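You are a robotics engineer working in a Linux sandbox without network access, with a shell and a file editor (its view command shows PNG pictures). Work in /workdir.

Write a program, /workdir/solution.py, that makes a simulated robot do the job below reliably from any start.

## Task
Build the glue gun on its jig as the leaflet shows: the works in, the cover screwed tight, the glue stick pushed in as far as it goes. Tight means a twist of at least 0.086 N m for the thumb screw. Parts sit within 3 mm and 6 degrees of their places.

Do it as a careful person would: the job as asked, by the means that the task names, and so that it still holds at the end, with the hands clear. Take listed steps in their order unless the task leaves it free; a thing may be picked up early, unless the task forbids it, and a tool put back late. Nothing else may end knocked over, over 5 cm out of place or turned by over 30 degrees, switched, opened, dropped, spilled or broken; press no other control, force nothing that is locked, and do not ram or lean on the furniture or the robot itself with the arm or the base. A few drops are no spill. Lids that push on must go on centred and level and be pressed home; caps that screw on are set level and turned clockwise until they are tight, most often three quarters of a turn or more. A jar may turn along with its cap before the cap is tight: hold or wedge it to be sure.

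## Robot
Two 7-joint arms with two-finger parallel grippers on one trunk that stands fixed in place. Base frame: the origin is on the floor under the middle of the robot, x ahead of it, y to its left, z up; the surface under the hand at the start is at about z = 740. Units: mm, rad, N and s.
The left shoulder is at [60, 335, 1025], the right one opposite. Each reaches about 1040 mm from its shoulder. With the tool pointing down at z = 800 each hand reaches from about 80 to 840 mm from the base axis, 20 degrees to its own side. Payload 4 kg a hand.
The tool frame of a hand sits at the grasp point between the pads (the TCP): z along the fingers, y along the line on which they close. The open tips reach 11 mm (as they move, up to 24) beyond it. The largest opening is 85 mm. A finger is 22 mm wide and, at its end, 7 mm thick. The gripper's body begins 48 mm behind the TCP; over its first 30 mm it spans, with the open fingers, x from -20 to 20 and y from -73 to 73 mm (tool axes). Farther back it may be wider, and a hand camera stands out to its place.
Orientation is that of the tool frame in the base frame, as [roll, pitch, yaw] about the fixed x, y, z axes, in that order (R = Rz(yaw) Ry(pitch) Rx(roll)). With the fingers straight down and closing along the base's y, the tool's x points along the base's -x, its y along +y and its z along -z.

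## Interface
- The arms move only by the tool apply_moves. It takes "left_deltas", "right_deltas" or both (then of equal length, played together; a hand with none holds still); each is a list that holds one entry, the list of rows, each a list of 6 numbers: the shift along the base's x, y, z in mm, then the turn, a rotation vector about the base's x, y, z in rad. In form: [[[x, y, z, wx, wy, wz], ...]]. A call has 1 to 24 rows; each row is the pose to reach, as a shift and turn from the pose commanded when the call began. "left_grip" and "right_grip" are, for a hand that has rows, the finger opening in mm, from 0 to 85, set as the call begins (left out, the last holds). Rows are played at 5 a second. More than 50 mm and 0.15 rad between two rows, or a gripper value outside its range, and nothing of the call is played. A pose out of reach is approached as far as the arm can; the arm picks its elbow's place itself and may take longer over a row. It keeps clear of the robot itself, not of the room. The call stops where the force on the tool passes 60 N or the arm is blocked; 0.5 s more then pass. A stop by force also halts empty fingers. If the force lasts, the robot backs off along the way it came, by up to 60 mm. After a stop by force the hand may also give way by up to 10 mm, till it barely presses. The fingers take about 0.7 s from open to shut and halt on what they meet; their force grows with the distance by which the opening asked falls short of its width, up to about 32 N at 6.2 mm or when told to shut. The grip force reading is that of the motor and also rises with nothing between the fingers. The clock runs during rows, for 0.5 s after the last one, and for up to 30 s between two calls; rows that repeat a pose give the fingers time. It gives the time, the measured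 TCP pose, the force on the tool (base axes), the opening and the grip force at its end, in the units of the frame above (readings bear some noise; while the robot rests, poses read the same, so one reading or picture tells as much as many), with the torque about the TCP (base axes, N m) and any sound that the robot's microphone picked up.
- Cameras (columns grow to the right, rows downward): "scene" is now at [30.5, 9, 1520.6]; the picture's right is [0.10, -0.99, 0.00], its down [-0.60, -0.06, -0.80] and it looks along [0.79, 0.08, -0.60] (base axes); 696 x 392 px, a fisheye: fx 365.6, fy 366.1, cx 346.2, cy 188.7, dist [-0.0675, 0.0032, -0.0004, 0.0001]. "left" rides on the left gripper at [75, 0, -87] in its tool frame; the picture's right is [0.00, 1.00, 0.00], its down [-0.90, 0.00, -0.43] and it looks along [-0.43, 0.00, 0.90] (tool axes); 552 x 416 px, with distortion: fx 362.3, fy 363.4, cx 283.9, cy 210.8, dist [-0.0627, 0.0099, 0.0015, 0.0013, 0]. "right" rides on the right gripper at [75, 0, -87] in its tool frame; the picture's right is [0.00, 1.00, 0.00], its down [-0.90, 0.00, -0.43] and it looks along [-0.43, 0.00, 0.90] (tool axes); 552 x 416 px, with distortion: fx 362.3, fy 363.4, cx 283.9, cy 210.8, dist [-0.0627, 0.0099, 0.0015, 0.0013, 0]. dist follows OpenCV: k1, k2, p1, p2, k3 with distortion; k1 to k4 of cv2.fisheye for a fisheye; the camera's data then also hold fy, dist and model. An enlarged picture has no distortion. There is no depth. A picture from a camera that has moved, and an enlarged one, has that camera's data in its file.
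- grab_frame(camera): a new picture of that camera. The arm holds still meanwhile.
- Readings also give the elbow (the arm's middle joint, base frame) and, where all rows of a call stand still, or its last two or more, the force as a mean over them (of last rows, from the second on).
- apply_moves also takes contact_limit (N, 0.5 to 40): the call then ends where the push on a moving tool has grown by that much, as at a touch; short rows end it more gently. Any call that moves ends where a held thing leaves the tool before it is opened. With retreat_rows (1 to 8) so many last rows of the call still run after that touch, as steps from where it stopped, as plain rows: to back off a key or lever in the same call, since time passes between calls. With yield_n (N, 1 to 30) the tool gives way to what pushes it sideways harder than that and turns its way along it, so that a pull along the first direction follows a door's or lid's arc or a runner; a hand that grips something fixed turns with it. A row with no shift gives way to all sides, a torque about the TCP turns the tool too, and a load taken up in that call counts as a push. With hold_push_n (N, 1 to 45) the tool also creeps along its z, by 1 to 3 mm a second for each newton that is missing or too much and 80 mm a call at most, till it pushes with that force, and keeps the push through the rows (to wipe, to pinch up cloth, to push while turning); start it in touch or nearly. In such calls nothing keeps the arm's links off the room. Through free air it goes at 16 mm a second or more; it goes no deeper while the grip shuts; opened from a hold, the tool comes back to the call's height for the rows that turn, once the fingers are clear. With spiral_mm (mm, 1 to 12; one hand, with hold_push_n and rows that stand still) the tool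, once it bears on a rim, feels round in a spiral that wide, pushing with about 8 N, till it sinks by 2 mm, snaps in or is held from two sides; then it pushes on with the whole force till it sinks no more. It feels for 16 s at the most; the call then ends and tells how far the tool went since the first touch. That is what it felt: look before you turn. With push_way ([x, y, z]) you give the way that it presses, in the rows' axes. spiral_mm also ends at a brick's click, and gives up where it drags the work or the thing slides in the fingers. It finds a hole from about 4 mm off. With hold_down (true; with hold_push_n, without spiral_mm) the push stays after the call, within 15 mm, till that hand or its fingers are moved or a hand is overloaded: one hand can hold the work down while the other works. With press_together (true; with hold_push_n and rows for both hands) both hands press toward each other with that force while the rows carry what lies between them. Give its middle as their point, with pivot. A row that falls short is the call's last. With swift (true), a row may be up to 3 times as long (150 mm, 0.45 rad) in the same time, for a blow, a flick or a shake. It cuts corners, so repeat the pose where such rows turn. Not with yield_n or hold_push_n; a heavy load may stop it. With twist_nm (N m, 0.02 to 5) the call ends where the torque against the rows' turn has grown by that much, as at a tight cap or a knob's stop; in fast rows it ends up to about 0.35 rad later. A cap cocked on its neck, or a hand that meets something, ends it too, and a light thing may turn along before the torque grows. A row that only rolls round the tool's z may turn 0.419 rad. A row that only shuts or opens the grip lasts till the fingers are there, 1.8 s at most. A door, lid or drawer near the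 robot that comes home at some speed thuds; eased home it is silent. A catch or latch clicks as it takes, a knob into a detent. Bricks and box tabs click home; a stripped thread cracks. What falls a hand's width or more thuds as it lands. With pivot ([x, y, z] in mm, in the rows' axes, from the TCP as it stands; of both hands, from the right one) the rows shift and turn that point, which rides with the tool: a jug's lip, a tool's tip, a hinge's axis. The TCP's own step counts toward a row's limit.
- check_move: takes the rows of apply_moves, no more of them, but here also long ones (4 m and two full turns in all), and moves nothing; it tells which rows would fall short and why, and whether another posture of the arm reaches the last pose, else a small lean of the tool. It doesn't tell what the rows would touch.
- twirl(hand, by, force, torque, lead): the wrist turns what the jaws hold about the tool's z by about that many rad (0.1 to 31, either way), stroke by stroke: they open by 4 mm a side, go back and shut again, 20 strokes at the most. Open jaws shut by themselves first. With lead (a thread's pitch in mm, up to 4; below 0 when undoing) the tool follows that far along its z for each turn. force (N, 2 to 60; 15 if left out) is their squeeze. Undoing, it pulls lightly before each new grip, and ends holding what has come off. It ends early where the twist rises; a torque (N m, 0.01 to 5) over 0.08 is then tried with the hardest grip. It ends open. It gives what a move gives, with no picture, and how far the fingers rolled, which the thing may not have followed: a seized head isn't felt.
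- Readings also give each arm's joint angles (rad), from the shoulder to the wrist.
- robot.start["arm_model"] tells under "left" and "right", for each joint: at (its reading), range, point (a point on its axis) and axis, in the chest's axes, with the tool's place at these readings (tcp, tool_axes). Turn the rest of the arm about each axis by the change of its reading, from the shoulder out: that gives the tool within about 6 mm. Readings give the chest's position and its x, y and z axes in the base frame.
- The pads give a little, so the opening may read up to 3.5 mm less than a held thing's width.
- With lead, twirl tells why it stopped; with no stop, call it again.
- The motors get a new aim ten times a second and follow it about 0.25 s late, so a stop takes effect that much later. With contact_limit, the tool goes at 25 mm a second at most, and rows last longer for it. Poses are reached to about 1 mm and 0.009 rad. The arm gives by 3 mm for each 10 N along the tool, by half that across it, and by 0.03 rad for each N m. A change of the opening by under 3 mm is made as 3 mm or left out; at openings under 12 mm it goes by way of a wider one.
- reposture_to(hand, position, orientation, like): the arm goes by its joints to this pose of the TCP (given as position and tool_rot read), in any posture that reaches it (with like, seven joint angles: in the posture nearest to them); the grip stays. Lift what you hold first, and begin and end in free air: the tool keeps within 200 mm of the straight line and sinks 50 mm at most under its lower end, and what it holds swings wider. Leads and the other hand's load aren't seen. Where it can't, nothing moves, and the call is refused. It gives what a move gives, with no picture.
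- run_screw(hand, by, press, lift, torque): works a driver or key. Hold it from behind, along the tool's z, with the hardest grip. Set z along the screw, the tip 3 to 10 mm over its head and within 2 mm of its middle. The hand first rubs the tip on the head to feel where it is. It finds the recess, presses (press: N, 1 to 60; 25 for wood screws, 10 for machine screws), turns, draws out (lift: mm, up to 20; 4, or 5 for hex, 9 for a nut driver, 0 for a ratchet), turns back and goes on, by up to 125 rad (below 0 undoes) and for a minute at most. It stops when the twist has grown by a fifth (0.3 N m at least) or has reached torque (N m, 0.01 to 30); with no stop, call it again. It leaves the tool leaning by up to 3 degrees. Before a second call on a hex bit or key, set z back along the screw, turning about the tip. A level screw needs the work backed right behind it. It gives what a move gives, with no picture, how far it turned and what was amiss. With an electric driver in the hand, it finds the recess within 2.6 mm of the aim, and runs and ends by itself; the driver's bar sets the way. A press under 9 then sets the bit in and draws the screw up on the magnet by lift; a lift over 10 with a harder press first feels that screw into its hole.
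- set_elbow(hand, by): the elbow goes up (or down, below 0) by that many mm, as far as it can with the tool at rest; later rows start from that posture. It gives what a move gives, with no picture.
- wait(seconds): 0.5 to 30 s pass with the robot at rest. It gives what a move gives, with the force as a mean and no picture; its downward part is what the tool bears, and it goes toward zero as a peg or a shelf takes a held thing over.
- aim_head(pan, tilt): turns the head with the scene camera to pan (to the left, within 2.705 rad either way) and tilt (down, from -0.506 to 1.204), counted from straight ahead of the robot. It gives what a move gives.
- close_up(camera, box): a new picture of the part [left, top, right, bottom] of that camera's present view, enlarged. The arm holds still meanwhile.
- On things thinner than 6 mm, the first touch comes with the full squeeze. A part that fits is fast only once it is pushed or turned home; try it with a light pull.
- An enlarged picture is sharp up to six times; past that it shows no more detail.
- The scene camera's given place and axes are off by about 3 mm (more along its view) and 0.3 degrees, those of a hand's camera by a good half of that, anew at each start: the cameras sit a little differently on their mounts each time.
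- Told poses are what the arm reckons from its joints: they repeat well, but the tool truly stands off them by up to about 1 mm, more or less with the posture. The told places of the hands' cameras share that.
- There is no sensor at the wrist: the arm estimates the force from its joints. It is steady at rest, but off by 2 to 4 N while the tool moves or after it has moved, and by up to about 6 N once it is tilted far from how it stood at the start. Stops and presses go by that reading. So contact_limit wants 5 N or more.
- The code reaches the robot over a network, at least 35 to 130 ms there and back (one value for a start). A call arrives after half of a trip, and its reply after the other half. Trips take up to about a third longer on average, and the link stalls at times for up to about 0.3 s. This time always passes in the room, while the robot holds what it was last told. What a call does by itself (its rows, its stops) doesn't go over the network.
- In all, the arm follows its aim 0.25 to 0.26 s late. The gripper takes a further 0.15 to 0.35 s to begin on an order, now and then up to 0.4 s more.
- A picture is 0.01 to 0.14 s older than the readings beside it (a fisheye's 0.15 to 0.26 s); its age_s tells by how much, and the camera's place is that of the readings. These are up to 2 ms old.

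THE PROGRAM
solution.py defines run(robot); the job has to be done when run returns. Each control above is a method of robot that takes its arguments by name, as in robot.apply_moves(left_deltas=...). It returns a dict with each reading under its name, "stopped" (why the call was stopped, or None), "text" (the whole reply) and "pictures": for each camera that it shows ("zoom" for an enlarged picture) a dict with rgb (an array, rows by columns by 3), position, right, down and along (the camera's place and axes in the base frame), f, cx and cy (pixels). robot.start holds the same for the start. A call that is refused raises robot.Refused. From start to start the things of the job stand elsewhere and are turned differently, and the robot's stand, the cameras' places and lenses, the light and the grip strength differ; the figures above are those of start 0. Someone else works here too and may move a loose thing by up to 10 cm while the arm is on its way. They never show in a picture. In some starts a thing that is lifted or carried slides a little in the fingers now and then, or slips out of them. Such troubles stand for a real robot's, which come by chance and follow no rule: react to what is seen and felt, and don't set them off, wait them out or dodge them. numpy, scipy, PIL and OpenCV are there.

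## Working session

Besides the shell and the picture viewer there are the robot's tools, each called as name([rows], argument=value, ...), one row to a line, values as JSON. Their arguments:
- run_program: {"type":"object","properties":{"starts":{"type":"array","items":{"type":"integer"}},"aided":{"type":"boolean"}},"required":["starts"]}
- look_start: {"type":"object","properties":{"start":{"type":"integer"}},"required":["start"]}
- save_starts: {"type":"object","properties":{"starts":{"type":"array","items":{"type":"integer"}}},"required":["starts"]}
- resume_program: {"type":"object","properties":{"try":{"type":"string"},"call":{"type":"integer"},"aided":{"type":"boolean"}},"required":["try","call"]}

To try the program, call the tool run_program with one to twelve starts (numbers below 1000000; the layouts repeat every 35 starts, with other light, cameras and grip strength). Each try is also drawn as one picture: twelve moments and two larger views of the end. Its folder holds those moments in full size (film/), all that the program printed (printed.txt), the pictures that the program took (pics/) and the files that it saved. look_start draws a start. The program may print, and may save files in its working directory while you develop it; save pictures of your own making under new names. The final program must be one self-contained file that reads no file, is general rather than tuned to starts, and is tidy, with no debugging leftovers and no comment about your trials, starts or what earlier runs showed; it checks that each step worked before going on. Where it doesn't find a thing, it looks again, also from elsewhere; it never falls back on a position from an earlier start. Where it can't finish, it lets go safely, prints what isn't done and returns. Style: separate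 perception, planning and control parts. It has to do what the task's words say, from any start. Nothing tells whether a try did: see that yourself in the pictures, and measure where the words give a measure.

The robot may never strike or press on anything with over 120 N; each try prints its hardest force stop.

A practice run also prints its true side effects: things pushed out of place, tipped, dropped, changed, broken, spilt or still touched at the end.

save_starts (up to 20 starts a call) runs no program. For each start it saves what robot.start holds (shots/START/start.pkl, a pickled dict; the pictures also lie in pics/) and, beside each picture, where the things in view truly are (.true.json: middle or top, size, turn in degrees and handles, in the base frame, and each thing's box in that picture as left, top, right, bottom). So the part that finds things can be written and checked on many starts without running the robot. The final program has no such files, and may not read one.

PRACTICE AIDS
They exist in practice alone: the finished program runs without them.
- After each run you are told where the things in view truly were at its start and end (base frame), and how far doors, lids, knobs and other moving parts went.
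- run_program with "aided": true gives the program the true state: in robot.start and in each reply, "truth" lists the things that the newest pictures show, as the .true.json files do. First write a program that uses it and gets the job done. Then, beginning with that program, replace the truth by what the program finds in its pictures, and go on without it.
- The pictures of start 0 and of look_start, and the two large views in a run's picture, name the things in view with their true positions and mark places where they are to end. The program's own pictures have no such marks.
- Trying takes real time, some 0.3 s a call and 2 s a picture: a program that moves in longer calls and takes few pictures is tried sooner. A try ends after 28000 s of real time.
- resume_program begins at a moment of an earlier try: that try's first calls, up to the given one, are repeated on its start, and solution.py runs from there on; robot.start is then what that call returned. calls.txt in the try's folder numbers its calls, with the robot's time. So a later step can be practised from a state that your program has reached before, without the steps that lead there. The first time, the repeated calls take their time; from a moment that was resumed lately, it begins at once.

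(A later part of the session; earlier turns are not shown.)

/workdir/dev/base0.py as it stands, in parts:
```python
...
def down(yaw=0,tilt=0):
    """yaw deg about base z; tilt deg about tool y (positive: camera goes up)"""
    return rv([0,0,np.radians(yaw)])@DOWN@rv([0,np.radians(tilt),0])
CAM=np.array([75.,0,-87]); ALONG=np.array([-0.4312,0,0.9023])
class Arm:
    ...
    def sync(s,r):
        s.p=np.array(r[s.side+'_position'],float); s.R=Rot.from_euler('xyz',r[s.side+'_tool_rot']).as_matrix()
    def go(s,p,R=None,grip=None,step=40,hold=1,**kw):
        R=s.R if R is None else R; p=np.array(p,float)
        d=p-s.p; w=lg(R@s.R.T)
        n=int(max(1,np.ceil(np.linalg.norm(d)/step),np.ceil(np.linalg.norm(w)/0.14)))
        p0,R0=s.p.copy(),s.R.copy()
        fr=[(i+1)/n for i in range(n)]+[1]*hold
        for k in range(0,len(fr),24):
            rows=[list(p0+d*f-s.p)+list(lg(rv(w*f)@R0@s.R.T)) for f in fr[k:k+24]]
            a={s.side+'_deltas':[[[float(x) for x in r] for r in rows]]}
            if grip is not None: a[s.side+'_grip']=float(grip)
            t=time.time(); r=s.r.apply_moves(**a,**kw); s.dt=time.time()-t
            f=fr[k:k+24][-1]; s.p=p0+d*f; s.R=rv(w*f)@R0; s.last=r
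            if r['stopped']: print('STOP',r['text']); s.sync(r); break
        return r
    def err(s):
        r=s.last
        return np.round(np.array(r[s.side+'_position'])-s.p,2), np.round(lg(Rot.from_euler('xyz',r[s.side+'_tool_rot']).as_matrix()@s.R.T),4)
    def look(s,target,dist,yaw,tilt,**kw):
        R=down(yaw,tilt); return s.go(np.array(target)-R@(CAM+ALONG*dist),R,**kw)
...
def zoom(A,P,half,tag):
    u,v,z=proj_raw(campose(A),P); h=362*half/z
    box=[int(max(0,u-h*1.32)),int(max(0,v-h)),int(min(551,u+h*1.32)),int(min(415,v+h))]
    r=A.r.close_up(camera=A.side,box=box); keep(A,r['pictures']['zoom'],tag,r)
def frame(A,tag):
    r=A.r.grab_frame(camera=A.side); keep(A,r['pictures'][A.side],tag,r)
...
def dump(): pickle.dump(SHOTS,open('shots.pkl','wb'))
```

run_program(starts=[0], aided=true)

```text
start 0: the program crashed; ended at 26 s after 44 calls; force stops 0; side effects: none; picture: runs/006_start0/film.png
truly, at the start (base frame, mm): heater middle [777.0, 152.0, 758.0], turned 60.0 degrees; red stick sleeve middle [744.0, 289.0, 758.0], turned 174.0 degrees; white feed carriage middle [750.0, 231.0, 758.0], turned 49.0 degrees; black stick guide middle [696.0, 171.0, 758.0], turned 14.0 degrees; glue gun trigger middle [534.0, 192.0, 748.0], turned -168.0 degrees; power switch middle [616.0, 318.0, 746.0], turned -149.0 degrees; pilot light module middle [779.0, 288.0, 761.0], turned 73.0 degrees; battery cell middle [515.0, 66.0, 749.0], turned 125.0 degrees; charging module middle [573.0, 304.0, 745.0], turned 164.0 degrees; glue gun cover middle [666.0, -279.0, 755.0], turned -90.0 degrees; long glue stick middle [799.0, -275.0, 763.0], turned -90.0 degrees; thumb screw middle [588.0, -172.0, 749.0], turned 166.0 degrees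; thumb screw middle [593.0, -245.0, 761.0], turned -90.0 degrees; thumb screw middle [547.0, -279.0, 748.0], turned -144.0 degrees; right gun parts board middle [688.0, -275.0, 752.0], turned -90.0 degrees; glue gun housing middle [673.0, -28.0, 765.0], turned -90.0 degrees
truly, at the end (base frame, mm): heater middle [777.0, 152.0, 758.0], turned 60.0 degrees; red stick sleeve middle [744.0, 289.0, 758.0], turned 174.0 degrees; white feed carriage middle [750.0, 231.0, 758.0], turned 49.0 degrees; black stick guide middle [696.0, 171.0, 758.0], turned 14.0 degrees; glue gun trigger middle [534.0, 192.0, 748.0], turned -168.0 degrees; power switch middle [616.0, 318.0, 746.0], turned -149.0 degrees; pilot light module middle [779.0, 288.0, 761.0], turned 73.0 degrees; battery cell middle [515.0, 66.0, 749.0], turned 125.0 degrees; charging module middle [573.0, 304.0, 745.0], turned 164.0 degrees; glue gun cover middle [666.0, -279.0, 755.0], turned -90.0 degrees; thumb screw middle [588.0, -172.0, 749.0], turned 166.0 degrees; thumb screw middle [593.0, -245.0, 761.0], turned -90.0 degrees; thumb screw middle [547.0, -279.0, 748.0], turned -144.0 degrees; glue gun housing middle [673.0, -28.0, 765.0], turned -90.0 degrees; glue gun jig middle [678.0, -20.0, 750.0], turned -90.0 degrees; right gun parts board middle [688.0, -275.0, 752.0], turned -90.0 degrees
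(array([-72.9 , -25.6 ,  43.15]), array([ 0.0017, -0.2142,  0.0013]))
(array([-73.4 , -25.7 ,  43.75]), array([ 0.0017, -0.2132,  0.0013]))
(array([-73.5 , -25.9 ,  43.15]), array([ 0.0017, -0.2132,  0.0013]))
(array([-72.95, -25.7 ,  43.33]), array([ 0.0019, -0.2092,  0.0042]))
(array([-73.65, -25.8 ,  43.43]), array([ 0.0019, -0.2092,  0.0042]))
(array([-73.6 , -25.93,  43.26]), array([-0.215 , -0.0008,  0.0032]))
(array([-73.5 , -26.13,  43.06]), array([-0.215 , -0.0008,  0.0032]))
(array([-77.4 , -27.5 ,  43.56]), array([-0.1507,  0.1434,  0.0346]))
Traceback (most recent call last):
  File "solution.py", line 68, in run
    zoom(A,np.array(c)+d,30,'hz')
    ~~~~^^^^^^^^^^^^^^^^^^^^^^^^^
  File "solution.py", line 46, in zoom
    r=A.r.close_up(camera=A.side,box=box); keep(A,r['pictures']['zoom'],tag,r)
Refused: -7 is not a number from 0 to 416
```

```bash
cd /workdir; python3 - <<'EOF'
s=open('dev/base0.py').read()
s=s.replace("            if r['stopped']: print('STOP',r['text']); s.sync(r); break\n","            if r['stopped']: print('STOP',r['stopped']); s.sync(r); break\n            if np.linalg.norm(np.array(r[s.side+'_position'])-s.p)>4: print('SHORT',s.err(),r['text'][:300]); s.sync(r); break\n")
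s=s.replace("    def look(s,","""    def reach(s,p,R):
        sh=np.array([60,335 if s.side=='left' else -335,1025.]); return np.linalg.norm(p-R[:,2]*310-sh)
    def can_look(s,target,dist,yaw,tilt):
        R=down(yaw,tilt); return s.reach(np.array(target)-R@(CAM+ALONG*dist),R)<725
    def look(s,""")
s=s.replace("    box=[int(max","    if not(0<u<552 and 0<v<416): return\n    box=[int(max")
open('dev/base0.py','w').write(s)
EOF
cat dev/base0.py > solution.py; cat >> solution.py <<'EOF'
def run(robot):
    L=Arm(robot,'left'); A=Arm(robot,'right')
    L.go([400,400,1050])
    h=np.array([623,-28,760])
    A.look(h,260,0,0,hold=3); frame(A,'h')
    for c in ([675,10,760],[675,-60,760],[590,-75,760]):
        t=[t for t in (25,20,15,10,5,0) if A.can_look(c,190,0,t)][0]
        A.look(c,190,0,t,hold=3); frame(A,'hf'); print(t,A.err())
        for dx in (-22,22):
            for dy in (-22,22):
                zoom(A,np.array(c)+[dx,dy,0],27,'hz')
    for yaw,tilt in ((0,-15),(-90,0),(-135,0),(-200,0),(-90,0),(45,0)):
        for c in ([675,-25,760],[590,-75,760]):
            if not A.can_look(c,190,yaw,tilt): print('skip',yaw,tilt); continue
            A.look(c,190,yaw,tilt,hold=3); frame(A,'hf'); print(yaw,tilt,A.err())
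            for d in ([[0,-45,0],[0,0,0],[0,45,0]] if c[0]>650 else [[-25,-8,0],[25,8,0]]):
                zoom(A,np.array(c)+d,30,'hz')
    dump()
EOF
```

```text
(no output)
```

run_program(starts=[13], aided=true)

```text
start 13: the program ran to its end; ended at 49 s after 75 calls; force stops 0; side effects: none; picture: runs/007_start13/film.png
truly, at the start (base frame, mm): heater middle [683.0, 193.0, 758.0], turned -95.0 degrees; red stick sleeve middle [710.0, 253.0, 758.0], turned 56.0 degrees; white feed carriage middle [633.0, 221.0, 758.0], turned -95.0 degrees; black stick guide middle [642.0, 120.0, 749.0], turned -169.0 degrees; glue gun trigger middle [555.0, 183.0, 756.0], turned -95.0 degrees; power switch middle [527.0, 279.0, 762.0], turned -19.0 degrees; pilot light module middle [676.0, 289.0, 761.0], turned 64.0 degrees; battery cell middle [491.0, 131.0, 749.0], turned -127.0 degrees; charging module middle [618.0, 260.0, 757.0], turned -87.0 degrees; glue gun cover middle [617.0, -281.0, 755.0], turned -88.0 degrees; long glue stick middle [750.0, -273.0, 763.0], turned -88.0 degrees; thumb screw middle [542.0, -205.0, 761.0], turned -88.0 degrees; thumb screw middle [615.0, -165.0, 748.0], turned -163.0 degrees; thumb screw middle [474.0, -315.0, 748.0], turned -58.0 degrees; left gun parts board middle [611.0, 228.0, 748.0], turned -95.0 degrees; glue gun housing middle [623.0, -28.0, 765.0], turned -90.0 degrees
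truly, at the end (base frame, mm): heater middle [683.0, 193.0, 758.0], turned -95.0 degrees; red stick sleeve middle [710.0, 253.0, 758.0], turned 56.0 degrees; white feed carriage middle [633.0, 221.0, 758.0], turned -95.0 degrees; black stick guide middle [642.0, 120.0, 749.0], turned -169.0 degrees; glue gun trigger middle [555.0, 183.0, 756.0], turned -95.0 degrees; power switch middle [527.0, 279.0, 762.0], turned -19.0 degrees; pilot light module middle [676.0, 289.0, 761.0], turned 64.0 degrees; battery cell middle [491.0, 131.0, 749.0], turned -127.0 degrees; charging module middle [618.0, 260.0, 757.0], turned -87.0 degrees; glue gun cover middle [617.0, -281.0, 755.0], turned -88.0 degrees; long glue stick middle [750.0, -273.0, 763.0], turned -88.0 degrees; thumb screw middle [615.0, -165.0, 748.0], turned -163.0 degrees; glue gun housing middle [623.0, -28.0, 765.0], turned -90.0 degrees; glue gun jig middle [628.0, -20.0, 750.0], turned -90.0 degrees; right gun parts board middle [639.0, -277.0, 752.0], turned -88.0 degrees; glue gun leaflet middle [890.0, -18.0, 873.0], turned -91.0 degrees
0 (array([ 0.23,  0.2 , -0.64]), array([-0.0006, -0.    ,  0.0006]))
5 (array([-0.16,  0.  , -0.12]), array([ 0.0036, -0.0053,  0.0001]))
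20 (array([0.23, 0.5 , 0.09]), array([-0.0006, -0.0031,  0.0018]))
0 -15 (array([-0.05,  0.2 ,  0.43]), array([ 0.0035,  0.0018, -0.0007]))
0 -15 (array([ 0.05,  0.  , -0.17]), array([ 0.0015,  0.0028, -0.0012]))
-90 0 (array([ 0.1 ,  0.07, -0.04]), array([-0.002 , -0.0004,  0.0002]))
-90 0 (array([ 0.4 , -0.53, -0.34]), array([-0.002 , -0.0004,  0.0002]))
-135 0 (array([ 0.7 , -0.2 ,  0.36]), array([-0.0032,  0.0024,  0.0016]))
-135 0 (array([-0.2 ,  0.1 , -0.24]), array([-0.0018,  0.001 ,  0.0016]))
-200 0 (array([-0.11, -0.63, -0.04]), array([ 0.0004, -0.0001,  0.0021]))
-200 0 (array([-0.21, -0.03,  0.16]), array([ 0.0004, -0.0001,  0.0021]))
-90 0 (array([-0.2 , -0.33,  0.06]), array([-0.005 , -0.0016, -0.0038]))
-90 0 (array([ 0.  , -0.33,  0.16]), array([-0.005 , -0.0016, -0.0038]))
45 0 (array([-0.1 , -0.8 , -0.44]), array([ 0.0025, -0.0003, -0.0078]))
45 0 (array([0.5 , 0.2 , 0.36]), array([ 0.0025, -0.0003,  0.0022]))
```

```bash
cd /workdir; ls runs/007_start13; cp runs/007_start13/shots.pkl data/h13.pkl; cat > dev/vz.py <<'EOF'
import numpy as np, cv2, pickle
from scipy.spatial.transform import Rotation as Rot
def rv(v): return Rot.from_rotvec(v).as_matrix()
def lg(R): return Rot.from_matrix(R).as_rotvec()
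def project(pic,P):
    q=(np.asarray(P,float)-pic['position'])@np.array([pic['right'],pic['down'],pic['along']]).T
    x,y=q[...,0]/q[...,2],q[...,1]/q[...,2]
    if pic.get('model')=='radial':
        k1,k2,p1,p2,k3=pic['dist']; r2=x*x+y*y; k=1+r2*(k1+r2*(k2+r2*k3))
        x,y=x*k+2*p1*x*y+p2*(r2+2*x*x),y*k+p1*(r2+2*y*y)+2*p2*x*y
    elif pic.get('model')=='fisheye':
        r=np.hypot(x,y)+1e-12; t=np.arctan(r); k=pic['dist']; s=t*(1+k[0]*t**2+k[1]*t**4+k[2]*t**6+k[3]*t**8)/r; x,y=x*s,y*s
    return np.stack([pic['cx']+pic['f']*x,pic['cy']+pic.get('fy',pic['f'])*y],-1)
def rect(pic,O,ex,ey,w,h,res):
    """image col along ex, row along -ey; O = centre"""
    u,v=np.meshgrid((np.arange(w)-w/2)*res,(h/2-np.arange(h))*res)
    P=np.array(O,float)+u[...,None]*np.array(ex)+v[...,None]*np.array(ey)
    m=project(pic,P).astype(np.float32)
    return cv2.remap(pic['rgb'],m[...,0],m[...,1],cv2.INTER_CUBIC)
def save(p,im): cv2.imwrite(p,np.ascontiguousarray(im[...,::-1]))
def sheet(ims,cols,scale=1,labels=None):
    h=max(i.shape[0] for i in ims); w=max(i.shape[1] for i in ims); rows=-(-len(ims)//cols)
    out=np.zeros((rows*h,cols*w,3),np.uint8)
    for k,i in enumerate(ims):
        out[k//cols*h:k//cols*h+i.shape[0],k%cols*w:k%cols*w+i.shape[1]]=i
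        cv2.putText(out,str(labels[k] if labels else k),(k%cols*w+4,k//cols*h+22),0,0.7,(255,0,255),2)
    return cv2.resize(out,None,fx=scale,fy=scale,interpolation=cv2.INTER_AREA) if scale!=1 else out
EOF
cd dev; python3 -c "
from vz import *
S=pickle.load(open('../data/h13.pkl','rb'))
print(len(S),[(i,s['tag'],round(s['f'])) for i,s in enumerate(S)])
idx=[0,2,3,4,5,7,8,9,10,12,13,14]
save('/tmp/a.png',sheet([S[i]['rgb'] for i in idx],3,0.9,idx))
"
```

```text
calls.txt
film
film.png
pics
printed.txt
shots.pkl
solution.py
58 [(0, 'h', 362), (1, 'hf', 362), (2, 'hz', 1372), (3, 'hz', 1377), (4, 'hz', 1519), (5, 'hz', 1529), (6, 'hf', 362), (7, 'hz', 1387), (8, 'hz', 1390), (9, 'hz', 1514), (10, 'hz', 1522), (11, 'hf', 362), (12, 'hz', 1440), (13, 'hz', 1436), (14, 'hz', 1479), (15, 'hz', 1475), (16, 'hf', 362), (17, 'hz', 1309), (18, 'hz', 1318), (19, 'hz', 1313), (20, 'hf', 362), (21, 'hz', 1200), (22, 'hz', 1432), (23, 'hf', 362), (24, 'hz', 1447), (25, 'hz', 1318), (26, 'hz', 1161), (27, 'hf', 362), (28, 'hz', 1331), (29, 'hz', 1284), (30, 'hf', 362), (31, 'hz', 1405), (32, 'hz', 1323), (33, 'hz', 1208), (34, 'hf', 362), (35, 'hz', 1379), (36, 'hz', 1238), (37, 'hf', 362), (38, 'hz', 1255), (39, 'hz', 1312), (40, 'hz', 1358), (41, 'hf', 362), (42, 'hz', 1381), (43, 'hz', 1249), (44, 'hf', 362), (45, 'hz', 1445), (46, 'hz', 1318), (47, 'hz', 1169), (48, 'hf', 362), (49, 'hz', 1329), (50, 'hz', 1284), (51, 'hf', 362), (52, 'hz', 1198), (53, 'hz', 1312), (54, 'hz', 1414), (55, 'hf', 362), (56, 'hz', 1241), (57, 'hz', 1389)]
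```

View /tmp/a.png

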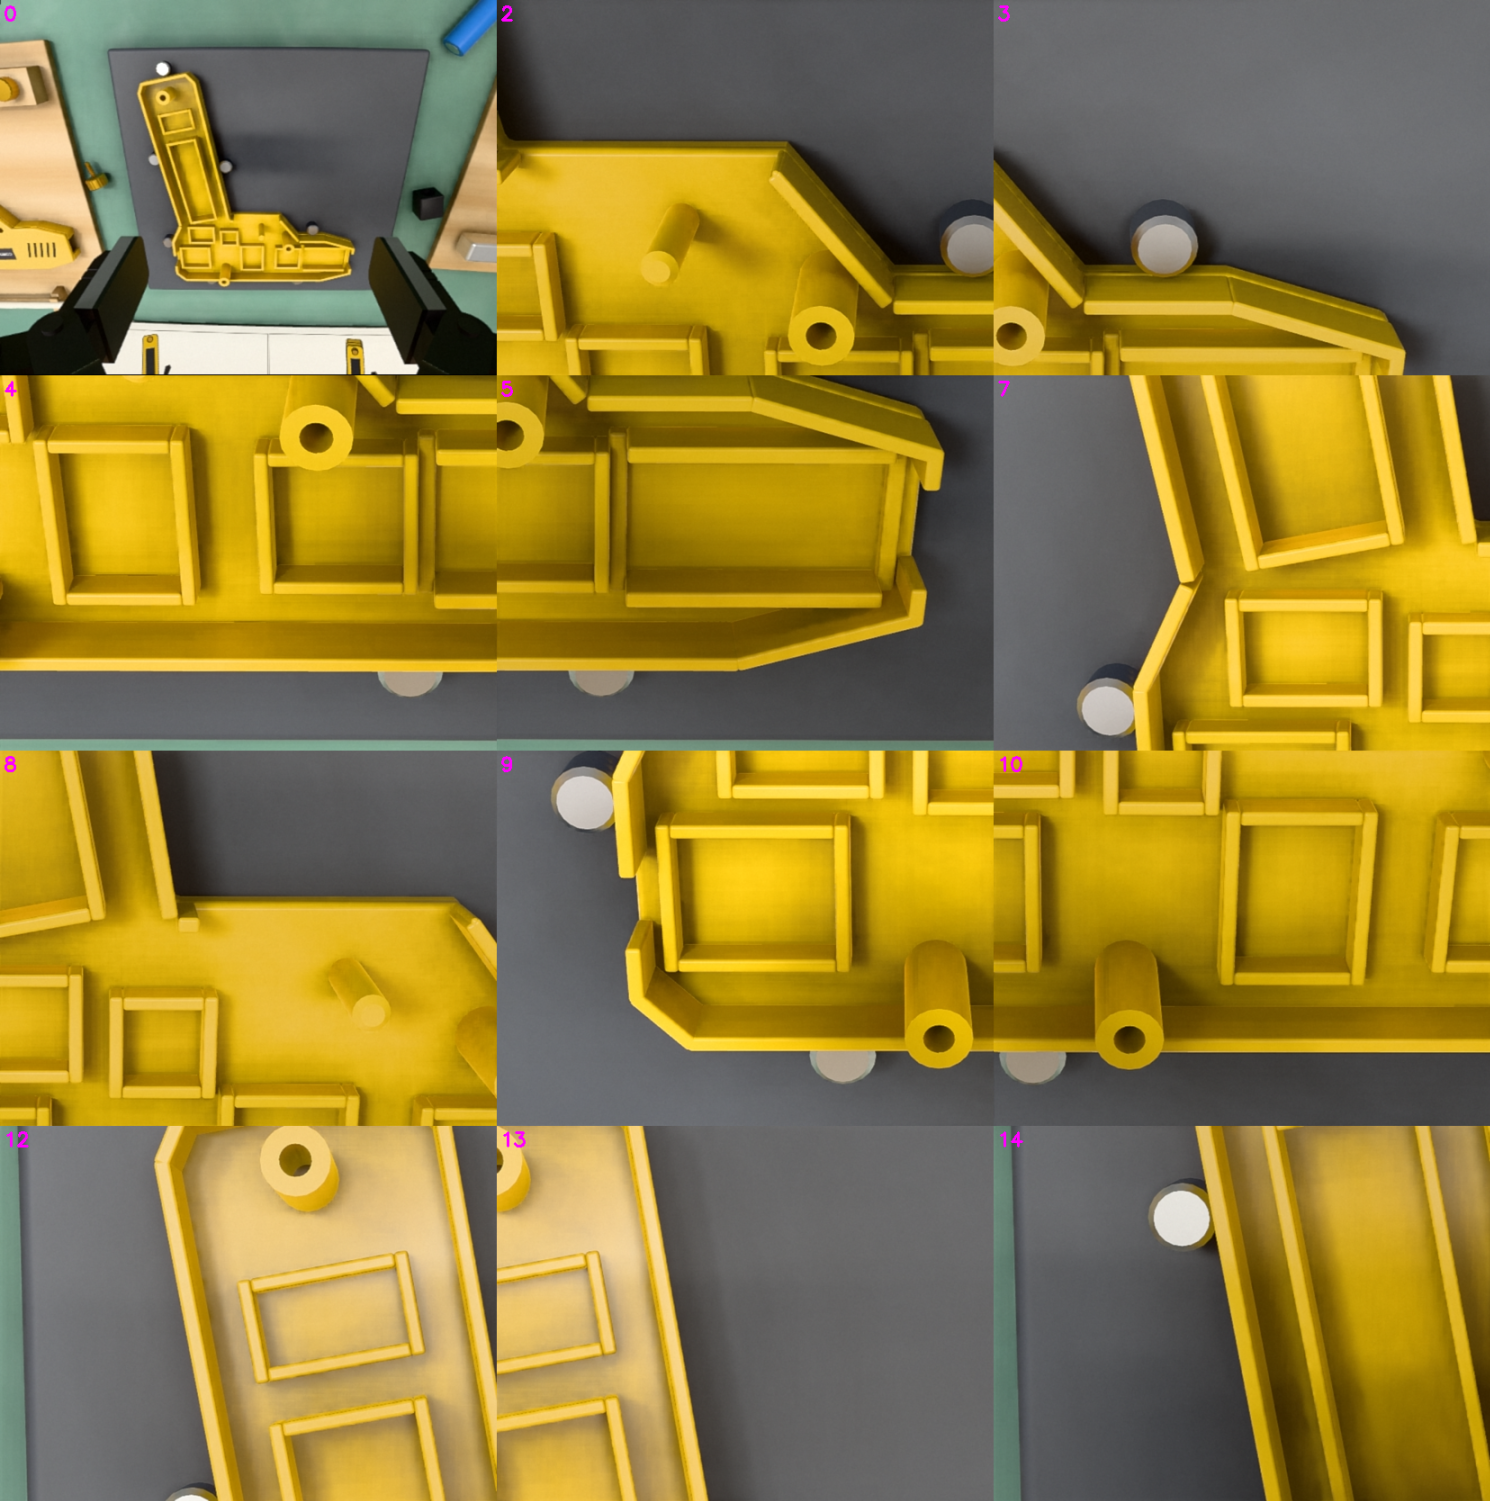

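```bash
cd /workdir/dev; cat >> vz.py <<'EOF'
def grid(im,cx,cy,res,step=10,col=(0,0,255)):
    im=im.copy(); h,w=im.shape[:2]; ov=im.copy()
    for x in np.arange(np.ceil((cx-w/2*res)/step)*step,cx+w/2*res,step):
        u=int(round((x-cx)/res+w/2)); cv2.line(ov,(u,0),(u,h),col,1); cv2.putText(im,f'{x:.0f}',(u+2,12),0,0.45,(255,0,255),1); cv2.putText(ov,f'{x:.0f}',(u+2,12),0,0.45,(255,0,255),1)
    for y in np.arange(np.ceil((cy-h/2*res)/step)*step,cy+h/2*res,step):
        v=int(round(h/2-(y-cy)/res)); cv2.line(ov,(0,v),(w,v),col,1); cv2.putText(im,f'{y:.0f}',(2,v-2),0,0.45,(255,0,255),1); cv2.putText(ov,f'{y:.0f}',(2,v-2),0,0.45,(255,0,255),1)
    return cv2.addWeighted(im,0.7,ov,0.3,0)
def mosaic(pics,O,ex,ey,w,h,res):
    acc=np.zeros((h,w,3),np.uint8); best=np.full((h,w),1e9)
    u,v=np.meshgrid((np.arange(w)-w/2)*res,(h/2-np.arange(h))*res)
    P=np.array(O,float)+u[...,None]*np.array(ex)+v[...,None]*np.array(ey)
    for p in pics:
        m=project(p,P).astype(np.float32); im=cv2.remap(p['rgb'],m[...,0],m[...,1],cv2.INTER_CUBIC)
        H,W=p['rgb'].shape[:2]; d=np.maximum(abs(m[...,0]/W-.5),abs(m[...,1]/H-.5)); d=np.where(d<0.495,d+(p['f']<500),1e10)
        k=d<best; acc[k]=im[k]; best[k]=d[k]
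    return acc
EOF
python3 -c "
from vz import *
S=pickle.load(open('../data/h13.pkl','rb'))
ex=np.array([0,-1.,0]);ey=np.array([1.,0,0]);O=np.array([623,-28,0.])
a=grid(mosaic(S[1:11],O+ey*55+[0,0,759],ex,ey,1440,640,0.125),0,55,0.125)
b=grid(mosaic(S[11:16]+S[7:9],O+ey*-30+ex*55+[0,0,759],ex,ey,720,1000,0.125),55,-30,0.125)
save('/tmp/a.png',a); save('/tmp/b.png',b)
"
```

```text
(no output)
```

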